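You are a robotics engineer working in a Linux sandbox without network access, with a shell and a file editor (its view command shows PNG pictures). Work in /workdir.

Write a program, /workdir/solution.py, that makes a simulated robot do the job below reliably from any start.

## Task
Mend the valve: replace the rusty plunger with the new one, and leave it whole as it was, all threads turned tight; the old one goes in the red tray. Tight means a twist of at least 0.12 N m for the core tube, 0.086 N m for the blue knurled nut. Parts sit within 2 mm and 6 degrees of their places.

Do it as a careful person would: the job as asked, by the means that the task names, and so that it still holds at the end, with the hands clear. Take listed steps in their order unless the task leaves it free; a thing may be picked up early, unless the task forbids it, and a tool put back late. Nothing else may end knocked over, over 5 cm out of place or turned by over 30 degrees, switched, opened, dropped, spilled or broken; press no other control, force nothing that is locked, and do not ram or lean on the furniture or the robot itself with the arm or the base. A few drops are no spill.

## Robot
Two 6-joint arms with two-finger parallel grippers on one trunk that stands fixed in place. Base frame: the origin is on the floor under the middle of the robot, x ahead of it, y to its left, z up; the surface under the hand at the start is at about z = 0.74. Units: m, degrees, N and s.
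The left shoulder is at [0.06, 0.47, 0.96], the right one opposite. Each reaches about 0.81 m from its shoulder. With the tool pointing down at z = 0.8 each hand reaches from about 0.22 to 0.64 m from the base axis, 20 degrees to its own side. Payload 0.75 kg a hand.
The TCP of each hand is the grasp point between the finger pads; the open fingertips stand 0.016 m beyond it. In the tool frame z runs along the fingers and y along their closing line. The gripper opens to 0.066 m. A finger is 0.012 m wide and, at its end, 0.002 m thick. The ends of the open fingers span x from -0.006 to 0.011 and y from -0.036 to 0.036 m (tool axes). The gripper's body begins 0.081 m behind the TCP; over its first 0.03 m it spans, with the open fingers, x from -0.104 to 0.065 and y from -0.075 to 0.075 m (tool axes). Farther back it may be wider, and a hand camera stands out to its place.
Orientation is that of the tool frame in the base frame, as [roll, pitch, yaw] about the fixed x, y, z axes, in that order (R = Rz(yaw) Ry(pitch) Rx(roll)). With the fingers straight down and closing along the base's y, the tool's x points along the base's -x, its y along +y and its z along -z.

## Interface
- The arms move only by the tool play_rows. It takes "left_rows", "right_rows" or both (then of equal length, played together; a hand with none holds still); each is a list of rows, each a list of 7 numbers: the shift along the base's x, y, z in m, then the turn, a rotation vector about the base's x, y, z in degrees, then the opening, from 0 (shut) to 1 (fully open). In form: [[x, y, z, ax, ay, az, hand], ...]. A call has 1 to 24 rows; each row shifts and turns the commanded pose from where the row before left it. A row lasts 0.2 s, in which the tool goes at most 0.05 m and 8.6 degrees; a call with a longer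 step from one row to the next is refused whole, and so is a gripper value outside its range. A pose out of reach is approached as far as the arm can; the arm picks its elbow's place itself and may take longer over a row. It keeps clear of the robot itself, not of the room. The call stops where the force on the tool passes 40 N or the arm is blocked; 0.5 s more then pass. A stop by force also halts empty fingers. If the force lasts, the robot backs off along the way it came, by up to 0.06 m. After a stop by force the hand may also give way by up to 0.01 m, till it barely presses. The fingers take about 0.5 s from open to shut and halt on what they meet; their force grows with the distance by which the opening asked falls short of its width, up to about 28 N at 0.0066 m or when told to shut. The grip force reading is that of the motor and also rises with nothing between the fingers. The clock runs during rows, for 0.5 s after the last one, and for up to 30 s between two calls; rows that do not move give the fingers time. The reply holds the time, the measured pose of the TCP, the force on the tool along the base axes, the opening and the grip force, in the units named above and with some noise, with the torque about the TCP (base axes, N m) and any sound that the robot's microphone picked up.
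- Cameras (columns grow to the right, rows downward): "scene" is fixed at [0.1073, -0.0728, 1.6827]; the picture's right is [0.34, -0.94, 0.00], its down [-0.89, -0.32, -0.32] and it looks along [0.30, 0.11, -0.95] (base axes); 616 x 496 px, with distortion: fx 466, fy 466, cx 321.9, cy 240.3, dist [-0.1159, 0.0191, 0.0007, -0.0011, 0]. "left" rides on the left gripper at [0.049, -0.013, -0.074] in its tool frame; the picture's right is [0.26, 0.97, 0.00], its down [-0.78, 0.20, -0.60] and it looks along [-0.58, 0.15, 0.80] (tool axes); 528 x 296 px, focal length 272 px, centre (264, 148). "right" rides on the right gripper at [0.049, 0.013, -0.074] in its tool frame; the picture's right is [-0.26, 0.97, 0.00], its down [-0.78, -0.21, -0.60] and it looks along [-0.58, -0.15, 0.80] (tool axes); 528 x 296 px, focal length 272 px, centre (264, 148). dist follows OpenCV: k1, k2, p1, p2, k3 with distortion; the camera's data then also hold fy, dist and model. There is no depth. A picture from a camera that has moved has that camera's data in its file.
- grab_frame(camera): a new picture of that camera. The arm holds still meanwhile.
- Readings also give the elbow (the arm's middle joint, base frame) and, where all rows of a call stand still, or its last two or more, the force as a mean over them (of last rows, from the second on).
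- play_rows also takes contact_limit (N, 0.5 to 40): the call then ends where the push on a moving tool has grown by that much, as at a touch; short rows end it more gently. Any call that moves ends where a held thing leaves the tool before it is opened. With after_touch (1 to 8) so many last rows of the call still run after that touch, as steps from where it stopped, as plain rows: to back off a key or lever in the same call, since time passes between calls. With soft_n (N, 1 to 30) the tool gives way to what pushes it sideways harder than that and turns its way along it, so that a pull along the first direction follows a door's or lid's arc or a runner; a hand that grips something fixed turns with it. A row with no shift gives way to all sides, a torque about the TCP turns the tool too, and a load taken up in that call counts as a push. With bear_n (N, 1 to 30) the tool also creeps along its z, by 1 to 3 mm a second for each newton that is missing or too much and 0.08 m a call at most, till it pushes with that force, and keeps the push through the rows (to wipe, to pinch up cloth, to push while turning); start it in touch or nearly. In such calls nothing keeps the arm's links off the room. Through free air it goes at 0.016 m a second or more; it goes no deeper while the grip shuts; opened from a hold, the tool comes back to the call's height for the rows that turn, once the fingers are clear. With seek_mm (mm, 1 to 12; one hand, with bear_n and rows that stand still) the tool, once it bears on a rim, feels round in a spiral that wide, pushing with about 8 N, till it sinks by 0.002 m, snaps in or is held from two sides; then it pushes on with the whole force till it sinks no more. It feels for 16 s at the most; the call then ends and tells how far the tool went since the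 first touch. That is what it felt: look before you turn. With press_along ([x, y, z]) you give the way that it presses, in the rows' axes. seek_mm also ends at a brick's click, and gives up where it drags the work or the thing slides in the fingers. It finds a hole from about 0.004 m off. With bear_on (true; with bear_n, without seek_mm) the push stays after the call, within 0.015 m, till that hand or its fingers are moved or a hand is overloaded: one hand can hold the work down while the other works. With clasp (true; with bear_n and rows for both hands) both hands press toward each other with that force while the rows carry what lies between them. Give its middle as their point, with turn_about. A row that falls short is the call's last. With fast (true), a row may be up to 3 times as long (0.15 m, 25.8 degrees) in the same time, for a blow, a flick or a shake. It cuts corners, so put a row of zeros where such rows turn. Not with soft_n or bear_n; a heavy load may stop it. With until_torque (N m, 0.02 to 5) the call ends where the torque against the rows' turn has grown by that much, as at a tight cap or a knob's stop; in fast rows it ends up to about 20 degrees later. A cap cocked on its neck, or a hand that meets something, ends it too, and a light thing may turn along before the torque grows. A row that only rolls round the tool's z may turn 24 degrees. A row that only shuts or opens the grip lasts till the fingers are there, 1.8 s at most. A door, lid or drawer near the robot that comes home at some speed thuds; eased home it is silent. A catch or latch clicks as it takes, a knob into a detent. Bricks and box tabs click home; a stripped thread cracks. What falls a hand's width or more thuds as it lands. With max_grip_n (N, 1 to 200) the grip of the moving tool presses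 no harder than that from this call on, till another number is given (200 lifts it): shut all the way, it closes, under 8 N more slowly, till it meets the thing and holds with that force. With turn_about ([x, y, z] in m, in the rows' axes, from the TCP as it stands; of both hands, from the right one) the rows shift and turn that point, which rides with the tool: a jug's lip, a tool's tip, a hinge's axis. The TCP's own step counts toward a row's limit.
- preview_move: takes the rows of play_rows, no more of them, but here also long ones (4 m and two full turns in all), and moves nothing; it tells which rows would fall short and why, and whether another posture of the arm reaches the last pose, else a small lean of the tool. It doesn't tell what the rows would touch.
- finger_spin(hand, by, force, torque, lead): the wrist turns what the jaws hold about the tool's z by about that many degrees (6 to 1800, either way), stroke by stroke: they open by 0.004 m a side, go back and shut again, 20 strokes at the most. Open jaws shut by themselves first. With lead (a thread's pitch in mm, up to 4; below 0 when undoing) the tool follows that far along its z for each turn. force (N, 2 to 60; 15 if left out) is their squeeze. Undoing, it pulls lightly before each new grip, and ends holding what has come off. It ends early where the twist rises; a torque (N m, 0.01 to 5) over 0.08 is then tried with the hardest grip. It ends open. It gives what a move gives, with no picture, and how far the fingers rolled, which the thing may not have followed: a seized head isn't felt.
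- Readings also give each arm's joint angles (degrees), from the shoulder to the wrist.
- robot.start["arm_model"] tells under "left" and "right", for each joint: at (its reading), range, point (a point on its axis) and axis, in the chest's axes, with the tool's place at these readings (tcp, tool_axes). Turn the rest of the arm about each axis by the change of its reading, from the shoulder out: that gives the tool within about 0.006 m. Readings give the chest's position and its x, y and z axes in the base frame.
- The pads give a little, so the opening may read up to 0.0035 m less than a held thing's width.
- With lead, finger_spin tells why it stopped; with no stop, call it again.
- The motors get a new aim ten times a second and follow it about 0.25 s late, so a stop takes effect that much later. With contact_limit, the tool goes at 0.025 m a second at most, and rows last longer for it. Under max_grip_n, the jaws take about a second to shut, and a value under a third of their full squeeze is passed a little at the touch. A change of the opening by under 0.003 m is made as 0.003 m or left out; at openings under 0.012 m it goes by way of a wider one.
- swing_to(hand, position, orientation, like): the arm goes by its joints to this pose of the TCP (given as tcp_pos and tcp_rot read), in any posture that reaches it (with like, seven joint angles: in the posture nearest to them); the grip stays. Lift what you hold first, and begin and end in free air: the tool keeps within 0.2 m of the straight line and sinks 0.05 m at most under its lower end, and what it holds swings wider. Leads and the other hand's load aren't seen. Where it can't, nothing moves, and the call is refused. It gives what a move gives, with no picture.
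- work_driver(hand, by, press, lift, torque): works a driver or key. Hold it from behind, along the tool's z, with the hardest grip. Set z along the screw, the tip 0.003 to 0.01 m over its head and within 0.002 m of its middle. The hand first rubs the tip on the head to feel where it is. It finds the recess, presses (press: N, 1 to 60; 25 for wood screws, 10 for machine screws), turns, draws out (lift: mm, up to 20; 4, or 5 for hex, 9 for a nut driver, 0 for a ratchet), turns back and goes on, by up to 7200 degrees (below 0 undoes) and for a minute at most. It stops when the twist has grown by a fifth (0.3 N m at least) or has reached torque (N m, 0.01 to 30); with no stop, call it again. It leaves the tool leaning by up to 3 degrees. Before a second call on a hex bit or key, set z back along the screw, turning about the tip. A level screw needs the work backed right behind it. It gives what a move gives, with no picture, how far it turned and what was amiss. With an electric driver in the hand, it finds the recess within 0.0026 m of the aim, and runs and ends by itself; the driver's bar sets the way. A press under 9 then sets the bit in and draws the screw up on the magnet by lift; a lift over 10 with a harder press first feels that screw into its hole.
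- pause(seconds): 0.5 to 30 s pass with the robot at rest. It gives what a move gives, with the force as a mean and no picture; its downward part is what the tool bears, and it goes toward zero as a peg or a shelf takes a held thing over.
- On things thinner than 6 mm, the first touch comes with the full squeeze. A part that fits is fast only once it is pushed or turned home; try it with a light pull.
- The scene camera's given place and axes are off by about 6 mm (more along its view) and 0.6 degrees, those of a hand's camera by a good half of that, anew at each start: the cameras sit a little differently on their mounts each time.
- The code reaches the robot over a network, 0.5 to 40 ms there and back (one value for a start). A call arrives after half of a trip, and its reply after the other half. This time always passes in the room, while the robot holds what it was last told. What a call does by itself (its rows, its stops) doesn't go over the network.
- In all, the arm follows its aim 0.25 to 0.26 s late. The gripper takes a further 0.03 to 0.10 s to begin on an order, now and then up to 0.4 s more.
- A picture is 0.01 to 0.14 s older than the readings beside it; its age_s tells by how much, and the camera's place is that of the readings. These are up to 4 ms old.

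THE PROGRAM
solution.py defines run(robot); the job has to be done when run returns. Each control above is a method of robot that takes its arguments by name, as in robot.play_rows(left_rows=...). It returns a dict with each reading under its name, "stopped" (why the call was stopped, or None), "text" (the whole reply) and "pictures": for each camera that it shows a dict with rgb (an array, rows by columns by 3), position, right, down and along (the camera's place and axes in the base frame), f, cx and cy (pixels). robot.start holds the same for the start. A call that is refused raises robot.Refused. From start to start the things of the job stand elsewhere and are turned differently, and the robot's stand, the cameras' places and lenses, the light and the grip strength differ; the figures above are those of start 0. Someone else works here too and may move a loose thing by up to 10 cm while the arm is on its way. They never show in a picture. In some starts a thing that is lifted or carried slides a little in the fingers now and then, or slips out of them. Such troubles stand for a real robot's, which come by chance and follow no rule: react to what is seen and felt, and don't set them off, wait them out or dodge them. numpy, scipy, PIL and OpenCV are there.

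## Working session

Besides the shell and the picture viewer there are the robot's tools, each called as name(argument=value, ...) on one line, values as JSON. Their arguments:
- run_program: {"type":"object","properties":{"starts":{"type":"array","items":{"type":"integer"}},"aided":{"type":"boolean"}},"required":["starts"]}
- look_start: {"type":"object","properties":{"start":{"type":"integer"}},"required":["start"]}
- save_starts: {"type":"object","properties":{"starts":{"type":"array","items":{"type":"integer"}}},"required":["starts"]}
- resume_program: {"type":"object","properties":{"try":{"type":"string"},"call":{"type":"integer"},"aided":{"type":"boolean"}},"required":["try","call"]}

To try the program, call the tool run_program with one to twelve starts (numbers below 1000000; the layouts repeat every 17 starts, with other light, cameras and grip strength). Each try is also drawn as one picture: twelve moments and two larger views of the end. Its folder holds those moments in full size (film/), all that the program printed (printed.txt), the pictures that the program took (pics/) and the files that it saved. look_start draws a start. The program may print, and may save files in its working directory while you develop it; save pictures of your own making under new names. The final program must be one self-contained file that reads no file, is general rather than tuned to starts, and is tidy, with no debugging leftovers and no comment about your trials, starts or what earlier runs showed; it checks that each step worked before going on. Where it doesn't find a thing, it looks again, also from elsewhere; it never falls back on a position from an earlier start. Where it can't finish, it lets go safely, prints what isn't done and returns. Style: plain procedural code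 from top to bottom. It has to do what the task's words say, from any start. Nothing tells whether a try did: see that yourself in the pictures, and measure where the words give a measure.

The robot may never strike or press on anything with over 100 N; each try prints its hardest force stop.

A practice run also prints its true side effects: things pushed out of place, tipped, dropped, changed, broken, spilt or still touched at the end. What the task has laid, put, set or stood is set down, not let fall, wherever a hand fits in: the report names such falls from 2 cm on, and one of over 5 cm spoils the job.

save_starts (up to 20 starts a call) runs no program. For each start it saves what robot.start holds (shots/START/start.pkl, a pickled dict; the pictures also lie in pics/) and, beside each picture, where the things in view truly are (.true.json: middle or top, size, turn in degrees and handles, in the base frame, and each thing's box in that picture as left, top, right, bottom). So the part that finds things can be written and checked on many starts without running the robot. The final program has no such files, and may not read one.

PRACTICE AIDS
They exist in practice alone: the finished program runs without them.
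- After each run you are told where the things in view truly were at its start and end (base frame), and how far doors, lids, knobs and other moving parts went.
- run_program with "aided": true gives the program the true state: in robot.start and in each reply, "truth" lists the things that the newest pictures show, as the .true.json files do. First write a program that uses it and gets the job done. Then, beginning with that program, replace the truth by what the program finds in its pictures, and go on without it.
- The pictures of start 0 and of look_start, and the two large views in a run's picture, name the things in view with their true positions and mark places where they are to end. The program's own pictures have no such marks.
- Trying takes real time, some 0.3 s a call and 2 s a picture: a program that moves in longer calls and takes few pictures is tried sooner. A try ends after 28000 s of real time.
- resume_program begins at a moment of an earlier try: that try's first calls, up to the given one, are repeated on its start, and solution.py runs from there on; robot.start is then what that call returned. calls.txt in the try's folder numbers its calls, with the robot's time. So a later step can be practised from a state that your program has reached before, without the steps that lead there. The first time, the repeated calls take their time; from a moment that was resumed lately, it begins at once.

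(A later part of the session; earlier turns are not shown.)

```bash
cd /workdir; cat src/30_arm.py src/40_bench.py
```

```text
# ---------------------------------------------------------------- the arms

JOINTS = [0, 1, 3, 4, 5, 6]
FULL_OPENING = 0.066
WRIST = 0.2  # from the TCP back to where the wrist's axes meet
REACH = 0.591  # from the shoulder to the wrist, with the elbow well bent
FULL_REACH = 0.595  # and with it as straight as it can be while the hand is still steady
STICKING = np.array([0.33, 0.62, 0.55, 0.12, 0.15, 0.25]) * DEG  # how far friction lets each joint trail its aim
SAG = np.array([0, -0.9, -0.65, 0, 0, 0]) * DEG  # and how far the arm's weight does


def new_arm(robot, hand):
    start = robot.start
    model = start["arm_model"][hand]
    chest = pose(start["chest position"], np.array(start["chest axes"]).T)
    arm = SimpleNamespace(
        robot=robot, hand=hand, zero=np.radians(model["at"])[JOINTS], limits=np.radians(model["range"])[JOINTS],
        axes=unit(np.array(model["axis"])[JOINTS] @ chest[:3, :3].T),
        points=place(chest, np.array(model["point"])[JOINTS]),
        rest=chest @ pose(model["tcp"], Rotation.from_matrix(np.array(model["tool_axes"]).T).as_matrix()),
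        errors=np.zeros(6), grip=1.0, fingers_mount=None)
    note(arm, start)
    arm.aim = arm.joints + SAG
    arm.mount = arm.given_mount = inverse(arm.read) @ camera_pose(start["pictures"][hand])
    return arm


def forward(arm, joints):
    """The tool's pose at joint angles, and its rates of shift and turn with each joint."""
    frame, axes, points = np.eye(4), [], []
    for axis, point, angle in zip(arm.axes, arm.points, joints - arm.zero):
        axes.append(frame[:3, :3] @ axis)
        points.append(place(frame, point))
        turn = cv2.Rodrigues(axis * angle)[0]
        frame = frame @ pose(point - turn @ point, turn)
    tool = frame @ arm.rest
    return tool, np.r_[np.cross(axes, tool[:3, 3] - np.array(points)).T, np.array(axes).T]


def backward(arm, tool, joints):
    """Joint angles near the given ones that bring the tool to a pose, and by how far they miss it."""
    weight = np.array([1, 1, 1, 0.2, 0.2, 0.2])
    for _ in range(40):
        there, rates = forward(arm, joints)
        miss, rates = step_between(there, tool) * weight, rates * weight[:, None]
        if np.linalg.norm(miss) < 1e-5:
            break
        step = np.linalg.solve(rates.T @ rates + (1e-6 + 0.1 * miss @ miss) * np.eye(6), rates.T @ miss)
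        joints = np.clip(joints + step, *arm.limits.T)
    return joints, np.linalg.norm(miss)


def true_tool(arm, joints, read, errors):
    return forward(arm, joints + errors)[0] @ inverse(forward(arm, joints)[0]) @ read


def note(arm, reply):
    """Take in the readings of a reply."""
    hand = arm.hand
    turn = Rotation.from_euler("xyz", reply[hand + "_tcp_rot"], degrees=True).as_matrix()
    arm.reply, arm.read = reply, pose(reply[hand + "_tcp_pos"], turn)
    arm.joints = backward(arm, arm.read, np.radians(reply[hand + "_joint angles"])[JOINTS])[0]
    arm.tool = true_tool(arm, arm.joints, arm.read, arm.errors)
    arm.opening = reply[hand + "_opening"]
    return reply


def drive(arm, aims, still=1, turn_limit=8.5 * DEG, **options):
    """Take the motors' aim through a list of joint angles, then let the arm come to rest."""
    poses = [forward(arm, joints)[0] for joints in [arm.aim, *aims]]
    steps = []
    for step in (step_between(*pair) for pair in zip(poses, poses[1:])):
        parts = int(max(np.linalg.norm(step[:3]) / 0.045, np.linalg.norm(step[3:]) / turn_limit)) + 1
        steps += [step / parts] * parts
    steps += [np.zeros(6)] * still
    rows = [[*step[:3], *np.degrees(step[3:]), arm.grip] for step in steps]
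    for first in range(0, len(rows), 24):
        reply = note(arm, arm.robot.play_rows(**{arm.hand + "_rows": rows[first:first + 24]}, **options))
        if reply["stopped"]:
            arm.aim = arm.joints + SAG
            raise Setback(reply["stopped"])
    arm.aim = [arm.aim, *aims][-1]
    return reply


def lag(arm):
    """How far each joint's aim is ahead of it, beyond what the arm's weight asks."""
    return arm.aim - SAG - arm.joints


def led(ahead, change):
    """The lead that gets joints over their friction when they are to move by a change."""
    way = np.sign(change)
    return ahead + way * np.clip(0.85 * STICKING - way * ahead, 0, 3 * abs(change))


def nudge(arm, aim):
    """Make a small change of aim. The robot ignores such a change unless it comes with a larger one: a twist."""
    return drive(arm, [aim + np.eye(6)[5] * 6 * DEG * np.sign(-aim[5] or 1), aim])


def stretch(arm, tool):
    """How far the wrist is from the shoulder."""
    return np.linalg.norm(place(tool, -Z * WRIST) - arm.points[1])


def in_reach(arm, tool, point=np.zeros(3), reach=REACH):
    """The pose, leaned outward about a point of the tool just so far that the wrist is within reach."""
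    pivot = place(tool, point)
    axis = np.cross(level(heading(pivot - arm.points[1])), Z)
    for lean in np.arange(0, 50, 0.5) * DEG:
        leaned = pose(pivot, axis * lean) @ pose(-pivot) @ tool
        if stretch(arm, leaned) <= reach:
            break
    return leaned


def posture(arm, tool):
    """The joint angles that give a true pose of the tool, and by how far they miss it."""
    joints = arm.joints + arm.errors
    for _ in range(2):
        sideways = forward(arm, joints)[0][:3, :3].T @ tool[:3, 0]
        joints[5] = wrapped(joints[5] - heading(sideways))
        joints, miss = backward(arm, tool, joints)
    return joints, miss


def move(arm, tool, speed=0.03, still=1, **options):
    """Go straight to a true pose of the tool; the speed is the way for each row."""
    joints, ahead, aims = arm.joints + arm.errors, lag(arm), []
    first, spin = joints[5], posture(arm, tool)[0][5] - joints[5]
    unspun = tool @ pose(turn=Z * spin)
    step = step_between(arm.tool, unspun)
    count = int(max(np.linalg.norm(step[:3]) / speed, (np.linalg.norm(step[3:]) + abs(spin)) / (6 * DEG))) + 1
    for share in np.arange(1, count + 1) / count:
        before = joints
        joints = backward(arm, in_reach(arm, nudged(arm.tool, step * share), reach=FULL_REACH), np.r_[joints[:5], first])[0]
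        joints[5] = first + spin * share
        ahead = led(ahead, joints - before)
        aims.append(joints - arm.errors + SAG + ahead)
    small = np.linalg.norm(step[:3]) < 3 * MM and count == 1
    reply = nudge(arm, aims[0]) if small else drive(arm, aims, still, **options)
    arm.aim = arm.joints + SAG + np.clip(lag(arm), -STICKING, STICKING)
    return reply


def wrist_swing(arm, tool, point, sideways=True):
    """The change of the wrist's joints alone, which hardly stick, that sets the heading and a point of the tool right."""
    rates = forward(arm, arm.joints + arm.errors)[1][:, 3:]
    lever = arm.tool[:3, :3] @ point
    across = (rates[:3] + np.cross(rates[3:].T, lever).T)[:2]
    miss = np.r_[(place(tool, point) - place(arm.tool, point))[:2] * sideways, 0.2 * step_between(arm.tool, tool)[5]]
    return np.r_[0, 0, 0, np.linalg.lstsq(np.r_[across, 0.2 * rates[5:]], miss, rcond=0.05)[0]]


def settle(arm, tool, point=np.zeros(3), within=0.5 * MM, height=1.0 * MM, tries=14):
    """Move to a pose and correct until a point of the tool is at its place."""
    for _ in range(tries):
        miss = place(tool, point) - place(arm.tool, point)
        sideways, turn = np.linalg.norm(miss[:2]), np.linalg.norm(step_between(arm.tool, tool)[3:])
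        if sideways > 2.5 * MM or turn > 1.2 * DEG:
            move(arm, tool)
        elif abs(miss[2]) > height:
            move(arm, shifted(arm.tool, Z * miss[2]))
        elif sideways > within:
            nudge(arm, arm.aim + wrist_swing(arm, tool, point))
        else:
            return True
    return False


def push(arm):
    """The upward force on the tool, friction included."""
    return arm.reply[arm.hand + "_contact_force"][2]


def lower(arm, tool, point=np.zeros(3), careful=0.0, guided=0.0, press=4.0):
    """Lower the tool to a pose, a point of it kept over its place, until it is there or something bears it.

    From `careful` above the pose it goes in fine steps; from `guided` above it, a bore steers it and may rub.
    Gives how far above the pose it has stopped.
    """
    free, borne = [], 0
    for _ in range(70):
        pivot = place(arm.tool, point)
        gap = (pivot - place(tool, point))[2]
        if gap < 0.5 * MM or borne >= 2:
            break
        joints, swing = arm.joints + arm.errors, wrist_swing(arm, tool, point, gap > guided)
        drop = np.clip((gap - careful) / 2, 1.2 * MM, 6 * MM) if gap > guided else np.clip(gap / 4, 1.2 * MM, 3 * MM)
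        if np.linalg.norm(swing[3:5]) * WRIST > 0.9 * MM and gap < careful + 3 * MM and not borne:
            drop *= 0.3
        tilt = step_between(arm.tool, in_reach(arm, shifted(tool, Z * gap), point, FULL_REACH))[3:] * [1, 1, 0]
        righting = unit(tilt) * np.clip(np.linalg.norm(tilt) - 0.8 * DEG, 0, 0.4 * DEG)
        change = backward(arm, pose(pivot - Z * min(gap, drop), righting) @ pose(-pivot) @ arm.tool, joints)[0] - joints
        aim = np.r_[(arm.joints + SAG + led(lag(arm), change))[:3], arm.aim[3:]]
        nudge(arm, aim + change + 0.8 * swing)
        if gap > careful or len(free) < 2:
            free.append(push(arm))
        borne = borne + 1 if push(arm) > np.median(free[-5:]) + press * (1.6 if gap < guided else 1) else 0
    return gap


def roll(arm, angle, rise=0.0, rate=20 * DEG, **options):
    """Turn the last joint alone, anticlockwise as seen from above, while the tool rises."""
    count = int(abs(angle) / rate) + 1
    risen = backward(arm, shifted(forward(arm, arm.aim)[0], Z * rise), arm.aim)[0] - arm.aim
    return drive(arm, [arm.aim + (risen + np.eye(6)[5] * angle) * k / count for k in range(1, count + 1)],
                 turn_limit=23 * DEG, **options)


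def set_jaws(arm, width, **options):
    arm.grip = float(np.clip(width / FULL_OPENING, 0, 1))
    return drive(arm, [], 2, **options)


def let_go(arm, width):
    """Take the strain off the arm, so that it stays where it is, and open the jaws."""
    nudge(arm, arm.joints + SAG)
    set_jaws(arm, width)
    arm.aim = arm.joints + SAG + 0.5 * lag(arm)


def pointing(position, yaw, lean=0.0):
    """A tool pose with the camera looking along the yaw and the fingers leaning that way from straight down."""
    return pose(position, Z * yaw) @ pose(turn=Y * (np.pi - lean))


# ---------------------------------------------------------------- the hand cameras

def camera_pose(picture):
    axes = np.c_[picture["right"], picture["down"], picture["along"]]
    return pose(picture["position"], Rotation.from_matrix(axes).as_matrix())


def fingers(opening):
    return [finger(1, opening), finger(-1, opening)]


def placed(arm, view):
    """Put a view's camera where it truly was, by all that is known of the arm."""
    view.tool = true_tool(arm, view.joints, view.read, arm.errors)
    view.camera = view.tool @ arm.mount
    view.blockers = view.fingers = moved(fingers(view.opening), view.tool)
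    return view


def look(arm):
    """A picture from the hand's camera."""
    picture = arm.robot.grab_frame(camera=arm.hand)["pictures"][arm.hand]
    arm.read = camera_pose(picture) @ inverse(arm.given_mount)
    arm.joints = backward(arm, arm.read, arm.joints)[0]
    arm.tool = true_tool(arm, arm.joints, arm.read, arm.errors)
    return placed(arm, SimpleNamespace(
        image=picture["rgb"].astype(np.float32), focal=picture["f"], maps=None, colours=None,
        centre=np.array([picture["cx"], picture["cy"]]) - 0.5, joints=arm.joints, read=arm.read, opening=arm.opening))


def eyeing(arm, point, yaw, distance):
    """A pose within reach from which the camera sees a point between the fingertips."""
    tool = pointing([0, 0, 0], yaw)
    seen = place(arm.mount, unit(np.array([0, -0.13, 1])) * distance)
    return in_reach(arm, shifted(tool, point - place(tool, seen)), seen)


def find_mount(arm, view):
    """Find how the camera sits on the hand from the outline of the open fingers."""
    local = SimpleNamespace(**{**vars(view), "camera": arm.mount, "blockers": []})
    model = fingers(arm.opening)
    guesses = search(local, model, [pose(arm.mount[:3, 2] * depth) for depth in np.arange(-14, 15, 2) * MM], 45)
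    found = fit([local], model, guesses[0][1], [4 * MM] * 3 + [0.3 * DEG] * 3, 3)
    if found.score > 0.65:
        arm.mount = arm.fingers_mount = inverse(found.pose) @ arm.mount
        placed(arm, view)


def sighting(view, found):
    """Where a picture showed the valve, in the camera's own frame, and how surely."""
    turn = np.kron(np.eye(2), view.camera[:3, :3])
    spread = 0.3 * np.linalg.inv(found.information + np.eye(6)) + np.diag([0.15 * MM] * 3 + [0.06 * DEG] * 3) ** 2
    return SimpleNamespace(view=view, valve=inverse(view.camera) @ found.pose,
                           weight=np.linalg.inv(np.linalg.cholesky(turn.T @ spread @ turn)))


def calibrate(arm, sightings, valve):
    """Work out the errors of the joints and of the camera's mount from sightings of the valve. Gives its pose."""
    prior = np.r_[[1 * DEG] * 3, [2.5 * DEG] * 3, [0.3 * MM] * 3, [0.25 * DEG] * 3, 0.05, 0.05, 2 * MM, 0.2]

    def unpack(values):
        errors, mount, (x, y, z, yaw) = np.split(values * prior, [6, 12])
        there = pose([valve[0, 3] + x, valve[1, 3] + y, TABLE + z], Z * (heading(valve[:3, 0]) + yaw))
        return errors, nudged(pose(), mount) @ arm.fingers_mount, there

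    def misses(values):
        errors, mount, there = unpack(values)
        rows = []
        for seen in sightings:
            camera = true_tool(arm, seen.view.joints, seen.view.read, errors) @ mount
            rows.append(seen.weight @ step_between(seen.valve, inverse(camera) @ there))
        rows = np.concatenate(rows)
        return np.r_[values, rows / (1 + rows ** 2 / 16) ** 0.25]

    first = np.r_[arm.errors / prior[:6], np.zeros(10)]
    arm.errors, arm.mount, valve = unpack(least_squares(misses, first, xtol=1e-3, ftol=1e-4).x)
    note(arm, arm.reply)
    return valve
# ---------------------------------------------------------------- what is known of the bench

CELL = 5 * MM


def new_thing(name, solids, colour, **more):
    """A loose thing. `colour` tells its pixels by their redness, blueness and lightness against the table's."""
    corners = np.concatenate([solid.corners for solid in solids] + [np.zeros((1, 3))])
    thing = SimpleNamespace(name=name, solids=solids, colour=colour, corners=corners, height=corners[:, 2].max(),
                            period=0, lying=None, seat=None, seated=False, pose=None, last_seen=None)
    vars(thing).update(more)
    return thing


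def new_part(name, solids, colour, seat, entry, guided, slack, width, tip, **more):
    """A part of the valve.

    In mm: the height of its seat; how far above that it first meets the valve, from where a bore guides it, and from
    where it finds its own way; its width between the fingers, and how high up the fingertips take it.
    """
    usual = dict(seat=pose(Z * seat * MM), entry=entry * MM, guided=guided * MM, slack=slack * MM, width=width * MM,
                 tip=tip * MM, lying=90 * DEG, squeeze=200, thread=None, spin=0.0, seated=True, fitted=False)
    return new_thing(name, solids, colour, **{**usual, **more})


def new_thread(length, width, tip, twist):
    """In mm: its length, and the width and height of the grip that turns it. The twist to reach, in N m."""
    return SimpleNamespace(length=length * MM, width=width * MM, tip=tip * MM, twist=twist, out=0.0, idle=[0.08])


def new_job(robot):
    def reddish(red, blue, light):
        return (red > 0.18) & (blue < 0)

    def steel(red, blue, light):
        return (red < 0.22) & (abs(blue) < 0.2)

    job = SimpleNamespace(
        arm=new_arm(robot, "left"), valve=None, held=None, hold=None,
        nut=new_part("nut", NUT, lambda red, blue, light: blue > 0.1, 113, 11, 0, 11.5, 28, 3,
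                     thread=new_thread(9, 28, 3, 0.14)),
        coil=new_part("coil", COIL, lambda red, blue, light: light < -0.4, 74, 50, 35, 16, 38.5, 14,
                      period=360 * DEG),
        tube=new_part("core tube", TUBE, lambda red, blue, light: blue < 0.15, 56, 41, 21, 7, 17.6, 28,
                      period=60 * DEG, lying=103.6 * DEG, thread=new_thread(4.3, 36, 9, 0.3)),
        spring=new_part("spring", SPRING, reddish, 80, 8, 4, 4, 12.1, 3, squeeze=10),
        old=new_part("rusty plunger", PLUNGER, reddish, 42, 16, 10, 7, 13.9, 24),
        new=new_part("new plunger", PLUNGER, steel, 42, 16, 10, 7, 13.9, 24, seated=False),
        tray=new_thing("red tray", TRAY, lambda red, blue, light: red > 0.3, period=180 * DEG),
        holder=new_thing("plunger holder", HOLDER, steel, period=90 * DEG))
    job.things = [job.nut, job.coil, job.tube, job.spring, job.old, job.new, job.tray, job.holder]
    return job


def table(job):
    return job.valve[2, 3]


def middle(thing, frame):
    return place(frame, Z * thing.height / 2)


def upright(frame):
    return frame[2, 2] > 0.94


def outward(job, point):
    """The heading from the shoulder to a point."""
    return heading(point - job.arm.points[1])


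def seat_of(thing, valve):
    """Where a part sits in a valve, as far as it is turned and screwed on."""
    out = np.clip(thing.thread.out, 0, thing.thread.length) if thing.thread else 0
    return valve @ thing.seat @ pose(Z * out, Z * thing.spin)


def whereabouts(job, thing):
    return seat_of(thing, job.valve) if thing.seated else thing.pose


def standing_about(job, but=None):
    """The solids of the valve's body and of all things that rest at known places, but one."""
    things = [thing for thing in job.things if thing is not but and whereabouts(job, thing) is not None]
    return moved(BODY, job.valve) + [solid for thing in things for solid in moved(thing.solids, whereabouts(job, thing))]


def view_for(job, thing, view):
    """The view, with all that may hide the thing as its blockers."""
    view.blockers = view.fingers + standing_about(job, thing)
    if job.held is not None and job.held is not thing:
        view.blockers += moved(job.held.solids, view.tool @ job.hold)
    return view


def distance_to(solids, points):
    """At least how far points are from the nearest of some solids; inside one, below zero."""
    return np.min([(points @ solid.planes[:, :3].T + solid.planes[:, 3]).max(-1) for solid in solids], axis=0)


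def within(frame, point, half_size):
    """Whether a point is over a rectangle, in mm, round a thing's middle."""
    return frame is not None and np.all(abs(place(inverse(frame), point)[:2]) < np.array(half_size) * MM)


def floor_under(job, point):
    """The height of what a thing would rest on there: the valve's plate, the tray, the holder or the table."""
    if within(job.valve, point, [70, 40]):
        return table(job) + 7.5 * MM
    return table(job) + 4 * MM * (within(job.tray.pose, point, [47, 35]) or within(job.holder.pose, point, [24, 24]))


def table_like(job, colour):
    """Where colours are the table's; in shadow it is darker and greener."""
    red, blue, light = np.moveaxis(colour[..., :3] - job.table_colour, -1, 0)
    return (red < 0.04) & (red > -0.18) & (abs(blue) < 0.06) & (light > -0.9)


def map_table(job, views):
    """Work out from the views which cells round the valve are bare table."""
    steps = np.arange(-0.45, 0.45, CELL)
    job.cells = job.valve[:3, 3] + np.stack(np.meshgrid(steps, steps, [0], indexing="ij"), -1)[:, :, 0]
    near = np.linalg.norm(job.cells - job.valve[:3, 3], axis=2) < 0.15
    seen, shown = [], []
    for view in views:
        pixels = project(view, job.cells)
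        covered = silhouette(view, view_for(job, None, view).blockers, 3).astype(np.float32)
        seen.append(in_picture(view, pixels) & (sample(covered, pixels) == 0))
        shown.append(sample(colours(view), pixels))
    seen, shown = np.array(seen), np.array(shown)
    job.table_colour = np.median(shown[seen & near], axis=0)[:3]
    bare = (seen & table_like(job, shown)).sum(0) > 0.35 * seen.sum(0)
    bare |= distance_to(standing_about(job), job.cells + Z * 4 * MM) < 10 * MM
    labels = cv2.connectedComponents(cv2.morphologyEx(bare.astype(np.uint8), cv2.MORPH_OPEN, np.ones((7, 7))))[1]
    job.bare = labels == np.bincount(labels[near & (labels > 0)]).argmax()
    clutter = ~job.bare & (job.cells[..., 0] > PLATFORM.corners[:, 0].max() + 0.03)
    job.into_clutter = spread_from(clutter) - spread_from(~clutter)


def spread_from(mask):
    """How far each cell of a mask is from its edge."""
    return cv2.distanceTransform(mask.astype(np.uint8), cv2.DIST_L2, 5) * CELL


def at_cells(job, values, points):
    index = np.round((points[..., :2] - job.cells[0, 0, :2]) / CELL).astype(int).clip(0, len(values) - 1)
    return values[index[..., 0], index[..., 1]]


def hand_points(opening):
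    """Points on the outside of the fingers, the gripper's body and the wrist, in the tool's frame."""
    points = [[x, side * (opening / 2 / MM + y), 16 - up] for side in (1, -1) for up in (0, 6, 14, 25, 38, 52, 70)
              for x in (-1.4 - 0.35 * up, 8.6 + 0.2 * up) for y in (0, 2 + 0.4 * up)]
    points += [[x, y, z] for x in np.linspace(-104, 65, 9) for y in np.linspace(-75, 75, 7) for z in (-81, -111)]
    points += [[*corner, z] for corner in polygon(90, 8) for z in (-150, -190, -230)]
    return np.array(points) * MM


def crowding(job, tool, local, but=None):
    """How badly points of the hand lack room at a pose: 0 with ample room, 1 where one touches something.

    Whatever isn't bare table is taken as a hill that rises steeply from its edge.
    """
    points, wanted = place(tool, local), 4 * MM + 0.25 * (16 * MM - local[:, 2]).clip(0, 0.1)
    height = points[:, 2] - table(job)
    hill = np.maximum(np.maximum(height - 0.02, 0) / 2.5 - at_cells(job, job.into_clutter, points), height - 0.3)
    room = np.minimum(distance_to(standing_about(job, but) + [PLATFORM], points), hill)
    return max(np.max(1 - np.minimum(room, 3 * height) / wanted), 0)


def awkwardness(job, tool, local, but=None, wrist=0.0):
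    """The cost of a pose of the hand; over 4 it is out of the question. `wrist` is the last joint's preferred angle."""
    arm = job.arm
    joints, miss = posture(arm, tool)
    to_limits = np.minimum(joints - arm.limits[:, 0], arm.limits[:, 1] - joints)[[0, 1, 3, 4, 5]].min()
    return (4 * crowding(job, tool, local, but) ** 2 + 200 * (max(stretch(arm, tool) - REACH, 0) + miss)
            + 20 * max(10 * DEG - to_limits, 0) + 8 * max(30 * DEG - joints[4], 0) + 0.3 * abs(joints[5] - wrist))


def free_spots(job):
    """Places on the table with room for a part and the hand, the best first and well apart."""
    from_valve = np.linalg.norm(job.cells - job.valve[:3, 3], axis=2)
    from_shoulder = np.linalg.norm((job.cells - job.arm.points[1])[..., :2], axis=2)
    room = np.min([spread_from(job.bare) - 0.01, distance_to(standing_about(job), job.cells + Z * 4 * MM) - 0.01,
                   from_valve - 0.085, job.cells[..., 0] - PLATFORM.corners[:, 0].max() - 0.04,
                   0.6 - from_shoulder, from_shoulder - 0.22], axis=0)
    merit, spots = np.minimum(room, 0.05) - 0.1 * from_valve, []
    for _ in range(6):
        spots.append(job.cells[np.unravel_index(merit.argmax(), merit.shape)])
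        merit[np.linalg.norm(job.cells - spots[-1], axis=2) < 0.05] = -1
    return spots


# ---------------------------------------------------------------- getting about

def load_points(job):
    """Points on the outside of the hand and of what it holds."""
    if job.held is None:
        return hand_points(FULL_OPENING)
    return np.r_[hand_points(job.arm.opening), place(job.hold, job.held.corners)]


def above(job, tool, height):
    """The pose, raised if need be till the hand and its load are at a height."""
    return shifted(tool, Z * max(height - place(tool, load_points(job))[:, 2].min(), 0))


def aloft(job, tool):
    """The pose, raised till the hand and its load pass over everything."""
    tops = [solid.corners[:, 2].max() for solid in standing_about(job)]
    return above(job, tool, max(table(job) + 0.07, *tops) + 0.018)


def travel(job, tool):
    """Go up, across and down to a pose."""
    for stop in (aloft(job, job.arm.tool), aloft(job, tool), tool):
        if np.linalg.norm(step_between(job.arm.tool, stop)) > 3 * MM:
            move(job.arm, stop)


def view_from(job, tool):
    """A view from a pose, with empty fingers wide open."""
    if job.held is None and job.arm.grip < 1:
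        travel(job, aloft(job, job.arm.tool))
        set_jaws(job.arm, FULL_OPENING)
    travel(job, tool)
    return look(job.arm)


def viewpoints(job, point, distance, count, but=None):
    """Poses with room for the hand from which the camera sees a point, from well different sides."""
    arm, yaws = job.arm, np.arange(-150, 151, 30) * DEG
    tools = [eyeing(arm, point, outward(job, point) + yaw, distance) for yaw in yaws]
    costs = np.array([awkwardness(job, tool, load_points(job)) + 2 * hidden(
        point[None], (tool @ arm.mount)[:3, 3], standing_about(job, but), 0)[0] for tool in tools])
    chosen = []
    while len(chosen) < count and costs.min() < 4:
        chosen.append(costs.argmin())
        costs += 1.5 * np.exp(-(wrapped(yaws - yaws[chosen[-1]]) / (60 * DEG)) ** 2)
        costs[chosen[-1]] = np.inf
    return [tools[k] for k in sorted(chosen)]


def vantage(job, tool, point, but=None):
    """The pose, if the camera sees a point from there, and else one from which it does."""
    camera = tool @ job.arm.mount
    _, down, along = place(inverse(camera), point)
    if down > -0.5 * along and not hidden(point[None], camera[:3, 3], standing_about(job, but), 0)[0]:
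        return tool
    return (viewpoints(job, point, 0.2, 1, but) + [tool])[0]
```

```bash
cd /workdir; cat src/50_finding.py; cat src/70_threads.py
```

```text
# ---------------------------------------------------------------- finding things

ON_FLOOR = [4 * MM, 4 * MM, 0.6 * MM, 0.3 * DEG, 0.3 * DEG, 12 * DEG]
IN_VALVE = [0.4 * MM, 0.4 * MM, 1.5 * MM, 0.5 * DEG, 0.5 * DEG, 5 * DEG]


def unexplained(job, view):
    """The pixels that show neither the table, the valve's plate, the tray nor anything known; and the known ones."""
    colour = colours(view)
    red, blue, _ = np.moveaxis(colour[..., :3] - job.table_colour, 2, 0)
    known = silhouette(view, [solid for solid in view.blockers if not solid.backdrop], 3)
    known |= silhouette(view, view.fingers, 6)
    backdrops = silhouette(view, [solid for solid in view.blockers if solid.backdrop]).astype(np.uint8)
    known |= cv2.morphologyEx(backdrops, cv2.MORPH_GRADIENT, np.ones((7, 7))) > 0
    plain = table_like(job, colour) & (abs(colour[..., 3]) < 0.11)
    plain = np.where(backdrops, (red > 0.3) & (blue > -0.25 * red), plain)
    plain = np.where(silhouette(view, moved(PLATE, job.valve)), blue > 0.1, plain)
    return ~plain & ~known, known


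def coloured_like(job, thing, view):
    return thing.colour(*np.moveaxis(colours(view)[..., :3] - job.table_colour, 2, 0))


def grounded(job, thing, turn, point):
    """The pose in which a thing, turned so, rests with its middle over a point."""
    floor = table(job) if thing.seat is None else floor_under(job, point)
    return shifted(turn, np.r_[(point - middle(thing, turn))[:2], floor - place(turn, thing.corners)[:, 2].min()])


def attitudes(thing):
    """The ways in which a thing may rest: a list of those standing and, if it can lie, one of those lying."""
    standing = [pose(turn=Z * yaw) for yaw in np.arange(0, max(thing.period, 0.1), 15 * DEG)]
    if thing.lying is None:
        return [standing]
    return [standing, [pose(turn=Z * yaw) @ pose(turn=Y * thing.lying) for yaw in np.arange(0, 360, 20) * DEG]]


def stands_out(job, thing, frame, views, masks):
    """How well a thing's outline at a pose is filled with its colour and set off from what is round it (up to 1)."""
    solids, sums = moved(thing.solids, frame), np.zeros(4)
    for view, (odd, known) in zip(views, masks):
        inside = silhouette(view, solids) & ~known
        ring = silhouette(view, solids, 9) & ~silhouette(view, solids, 4) & ~known
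        sums += [(odd & coloured_like(job, thing, view))[inside].sum(), inside.sum(), odd[ring].sum(), ring.sum()]
    return sums[0] / (sums[1] + 60) - sums[2] / (sums[3] + 1)


def leads(job, thing, views):
    """Poses at which the views seem to show a thing, the likeliest first."""
    views = [view_for(job, thing, view) for view in views]
    masks = [unexplained(job, view) for view in views]
    size = np.ptp(thing.corners, axis=0)
    near_table, results = spread_from(~job.bare) < max(size) / 2 + 0.015, []
    for view, (odd, _) in zip(views, masks):
        for area, pixel in patches(odd & coloured_like(job, thing, view), 7):
            point = on_plane(view, pixel, table(job) + min(size) / 2)
            scale = view.focal / np.linalg.norm(point - view.camera[:3, 3])
            share = area / scale ** 2 / np.prod(np.sort(size)[1:])
            if not (0.08 < share < 2.2 and scale > 600 and at_cells(job, near_table, point)):
                continue
            for turns in attitudes(thing):
                guesses = [grounded(job, thing, turn, point) for turn in turns]
                frame = match(view, thing.solids, guesses, int((max(size) / 3 + 0.01) * scale), ON_FLOOR).pose
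                centre = middle(thing, frame)
                height = middle(thing, grounded(job, thing, frame, centre))[2]
                frame = shifted(frame, on_plane(view, project(view, centre), height) - centre)
                found = fit(views, thing.solids, frame, ON_FLOOR, 3)
                found.merit = found.score * stands_out(job, thing, found.pose, views, masks)
                if distance_to(standing_about(job, thing), middle(thing, found.pose)) > 3 * MM:
                    results.append(found)
    distinct = []
    for found in sorted(results, key=lambda found: -found.merit):
        if all(np.linalg.norm(middle(thing, found.pose) - middle(thing, other.pose)) > 0.03 for other in distinct):
            distinct.append(found)
    return distinct


def seen_at(job, thing, view, frame, reach):
    """The pose of a thing if the view shows it within some pixels of where it is expected, else None."""
    about_middle = pose(middle(thing, frame), Z * np.pi) @ pose(-middle(thing, frame))
    frames = [frame] if upright(frame) else [frame, about_middle @ frame]
    found = max((match(view_for(job, thing, view), thing.solids, [guess], reach, ON_FLOOR) for guess in frames),
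                key=lambda found: found.score)
    found.merit = found.score * stands_out(job, thing, found.pose, [view], [unexplained(job, view)])
    return found.pose if convincing(found) else None


def convincing(found):
    return found.score > 0.38 and found.merit > 0.1


def recognise(job, thing, views):
    """Go and look closely at the likeliest leads of some views. Gives whether the thing was found."""
    for lead in leads(job, thing, views)[:2]:
        if lead.merit > 0.06:
            centre = middle(thing, lead.pose)
            close = [view_from(job, tool) for tool in viewpoints(job, centre, 0.2, 2)]
            for found in leads(job, thing, close)[:1]:
                if convincing(found):
                    thing.pose = thing.last_seen = found.pose
                    return True
    return False


def hunt(job, thing):
    """Search for a thing where it was last seen, then round the valve, then farther out."""
    centre = job.valve[:3, 3]
    ring = [centre + level(angle) * 0.22 for angle in np.arange(0, 360, 60) * DEG]
    places = [] if thing.last_seen is None else [np.r_[thing.last_seen[:2, 3], table(job)]]
    for point in places + [centre] + [point for point in ring if at_cells(job, job.bare, point)]:
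        if recognise(job, thing, [view_from(job, tool) for tool in viewpoints(job, point, 0.3, 4)]):
            return
    raise Setback(f"the {thing.name} is nowhere to be seen")


def valve_model(job):
    """The valve with the coil and nut if they are on it, without the coil's connector."""
    return BODY + [stacked(part.solids, seat_of(part, pose()))[0] for part in (job.coil, job.nut)
                   if part.seated and not (part.thread and part.thread.out > 0.5 * MM)]


def valve_view(job, view):
    """The view, with all that may hide the valve as its blockers."""
    blockers = view_for(job, None, view).blockers
    view.blockers = view.fingers + blockers[len(view.fingers) + len(BODY):]
    return view


def valve_in(job, view):
    """The valve's pose as this view shows it, which takes out what is left of the arm's errors hereabouts."""
    found = fit([valve_view(job, view)], valve_model(job), job.valve, [1.5 * MM] * 2 + [0.4 * MM] + [0.15 * DEG] * 3)
    return found.pose if found.score > 0.4 else job.valve


def match_seated(job, part, view, valve):
    """Fit a part at its seat, turned any way, and note how it is turned. Gives whether it is there."""
    seat = seat_of(part, valve)
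    guesses = [seat @ pose(turn=Z * spin) for spin in np.arange(0, max(part.period, 0.1), 6 * DEG)]
    found = match(view_for(job, part, view), part.solids, guesses, 1, IN_VALVE)
    there = found.score > 0.42 and np.linalg.norm(found.pose[:3, 3] - seat[:3, 3]) < 3 * MM
    if there:
        part.spin = heading((inverse(valve @ part.seat) @ found.pose)[:3, 0])
    return there


def in_valve(job, part):
    """Look whether a part sits in the valve."""
    for tool in viewpoints(job, middle(part, seat_of(part, job.valve)), 0.16, 2, part):
        view = view_from(job, tool)
        if match_seated(job, part, view, valve_in(job, view)):
            return True
    return False


def lose(thing, frame):
    thing.pose, thing.seated, thing.fitted, thing.last_seen = None, False, False, frame


def locate(job, thing):
    """Find a thing whose place isn't known. A part that was last seen over the valve may have dropped back in."""
    if whereabouts(job, thing) is None:
        over_valve = thing.last_seen is not None and within(job.valve, thing.last_seen[:3, 3], [25, 25])
        if thing.seat is not None and over_valve and in_valve(job, thing):
            thing.seated = True
        else:
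            hunt(job, thing)


# ---------------------------------------------------------------- the first look round

def spot_valve(job, view):
    """The best fit of the valve to the brass-coloured patches of a view, or None."""
    red, blue, light = np.moveaxis(colours(view)[..., :3], 2, 0)
    fits = []
    for _, pixel in patches((red - blue > 0.35) & (red < 0.4) & (blue < -0.2) & (light > np.log(60)), 7)[:4]:
        there = on_plane(view, pixel, TABLE + 0.04) - Z * 0.04
        guesses = [pose(there, Z * yaw) for yaw in np.arange(0, 180, 10) * DEG]
        fits.append(match(view, valve_model(job), guesses, 22, [0.02] * 3 + [0.08] * 3))
    return max((found for found in fits if found.count > 100), key=lambda found: found.score, default=None)


def study_valve(job, guess):
    """Look at the valve from all round, and calibrate the arm on it. Gives the views, or None if it isn't there."""
    arm, views, sightings = job.arm, [], []
    job.valve = pose([*guess[:2, 3], TABLE], Z * heading(guess[:3, 0]))
    for yaw, distance in ((0, 0.33), (0, 0.25), (60, 0.21), (110, 0.2), (-55, 0.19), (-105, 0.2), (5, 0.17)):
        centre = job.valve[:3, 3] + Z * 0.06
        views.append(view_from(job, eyeing(arm, centre, outward(job, centre) + yaw * DEG, distance)))
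        guesses = [job.valve @ pose(turn=Z * turn * DEG) for turn in (-4, 0, 4)]
        found = match(views[-1], valve_model(job), guesses, 40, [0.01] * 3 + [0.06] * 3, False)
        if found.score > 0.46 and found.count > 150:
            sightings.append(sighting(views[-1], found))
            job.valve = calibrate(arm, sightings, job.valve)
        elif len(views) - len(sightings) > min(len(sightings), 2):
            return None
    return [placed(arm, view) for view in views]


def find_valve(job):
    """Scan the table from high up till the valve is found. Gives views of it."""
    arm = job.arm
    for bearing, radius in ((-45, 0.36), (-20, 0.36), (-70, 0.36), (-35, 0.28), (-55, 0.45), (5, 0.33)):
        move(arm, pointing([*(arm.points[1] + level(bearing * DEG) * radius)[:2], TABLE + 0.32], bearing * DEG))
        view = look(arm)
        if arm.fingers_mount is None:
            find_mount(arm, view)
        found = spot_valve(job, view)
        if arm.fingers_mount is not None and found is not None and found.score > 0.42:
            views = study_valve(job, found.pose)
            if views is not None:
                return views
    raise Setback("the valve is nowhere to be seen")


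def survey(job):
    """Find the valve, the way its coil faces, the free table and the things on it."""
    views = find_valve(job)
    seats = [pose(job.coil.seat[:3, 3], Z * quarter * np.pi / 2) for quarter in range(4)]
    views = [view_for(job, job.coil, view) for view in views]
    job.coil.seat = max(seats, key=lambda seat: fit(views, COIL, job.valve @ seat, [0.5 * MM] * 3 + [DEG] * 3).score)
    centre = job.valve[:3, 3] + Z * 0.22
    views += [view_from(job, in_reach(job.arm, pointing(centre, outward(job, centre) + yaw)))
              for yaw in np.arange(-150, 151, 60) * DEG]
    map_table(job, views)
    for thing in (job.tray, job.holder):
        for found in leads(job, thing, views)[:1]:
            if found.merit > 0.25:
                thing.pose = thing.last_seen = found.pose
    map_table(job, views)
    locate(job, job.tray)
    if not recognise(job, job.new, views):
        hunt(job, job.new)
    map_table(job, views)
# ---------------------------------------------------------------- threads

PITCH = 1.5 * MM


def turn_part(job, part, angle):
    """Turn a threaded part, out with a positive angle, while the hand follows the thread."""
    rise = PITCH * angle / (2 * np.pi)
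    part.thread.out += rise
    roll(job.arm, angle, rise)


def grip_thread(job, part, wrist):
    """Shut the jaws on a threaded part in the valve with the wrist wound to one end. Gives the part's pose."""
    arm, thread = job.arm, part.thread

    def grip_at(frame, yaw):
        return in_reach(arm, pointing(frame[:3, 3] + Z * (thread.tip + 16 * MM), yaw), reach=FULL_REACH)

    frame = seat_of(part, job.valve)
    tool = grip_at(frame, outward(job, frame[:3, 3]) + wrist)
    if np.linalg.norm(tool[:3, 3] - arm.tool[:3, 3]) > 5 * MM:
        travel(job, aloft(job, tool))
        set_jaws(arm, jaws_for(thread.width))
        lower(arm, tool)
    roll(arm, wrist - arm.joints[5])
    view = look(arm)
    valve, yaw = valve_in(job, view), heading(-arm.tool[:3, 0])
    if part.period:
        match_seated(job, part, view, valve)
        way = np.sign(wrist)
        yaw -= way * ((way * (yaw - heading(seat_of(part, valve)[:3, 1])) + 4 * DEG) % part.period - 4 * DEG)
    frame = seat_of(part, valve)
    settle(arm, grip_at(frame, yaw), within=0.7 * MM)
    if not shut_on(job, part, thread.width):
        raise Setback(f"the fingers didn't get a proper grip on the {part.name}")
    return frame


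def comes_off(arm):
    """Pull lightly, and give whether the hand rises with what it holds."""
    nudge(arm, arm.joints + SAG)
    before = arm.tool
    move(arm, shifted(before, Z * 8 * MM), speed=4 * MM)
    return arm.tool[2, 3] - before[2, 3] > 4 * MM


def unscrew(job, part):
    """Undo a threaded part stroke by stroke, and lift it off."""
    arm = job.arm
    for _ in range(int(part.thread.length / PITCH * 2) + 4):
        frame = grip_thread(job, part, -WOUND)
        hold = inverse(arm.tool) @ frame
        turn_part(job, part, WOUND - arm.joints[5])
        if comes_off(arm):
            return lift(job, part, hold)
        let_go(arm, jaws_for(part.thread.width))
    raise Setback(f"the {part.name} doesn't come off")


def stroke_in(job, part, nearly_tight):
    """Screw in for one stroke, by small steps near the seat. Gives how far it went till the twist was reached, or None."""
    arm, thread = job.arm, part.thread
    first, centre, twists = arm.joints[5], arm.tool[:2, 3], [0, 0]
    while arm.joints[5] > 2 * DEG - WOUND and np.linalg.norm(arm.tool[:2, 3] - centre) < 5 * MM:
        far = thread.out > 1.3 * MM
        step = 2 * DEG if twists[-1] > 0.07 or nearly_tight else 55 * DEG if far else 7 * DEG
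        turn_part(job, part, -min(step, arm.joints[5] + WOUND))
        reading = arm.reply[arm.hand + "_torque"][2]
        twists.append(reading - np.median(thread.idle))
        if far:
            thread.idle.append(reading)
        if min(twists[-2:]) > thread.twist or twists[-1] > thread.twist + 0.15:
            return first - arm.joints[5]
    return None


def tighten(job, part):
    """Screw a part in till a fresh grip meets the twist at once."""
    went = None
    for _ in range(int(part.thread.length / PITCH * 2) + 6):
        grip_thread(job, part, WOUND)
        went = stroke_in(job, part, went is not None)
        let_go(job.arm, jaws_for(part.thread.width))
        if went is not None and went < 15 * DEG:
            part.thread.out = 0.0
            return
    raise Setback(f"the {part.name} doesn't come tight")


def slacken(job, part):
    grip_thread(job, part, -WOUND)
    turn_part(job, part, np.pi)
    let_go(job.arm, jaws_for(part.thread.width))


def start_thread(job, part):
    """Turn a part that has just been set on its thread, and try whether the thread has caught."""
    arm = job.arm
    part.thread.out, hold = part.thread.length, job.hold
    turn_part(job, part, -WOUND - arm.joints[5])
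    if comes_off(arm):
        part.thread.out = part.thread.length
        lift(job, part, hold)
        raise Setback(f"the thread of the {part.name} didn't catch")
    let_go(arm, jaws_for(part.thread.width))
```

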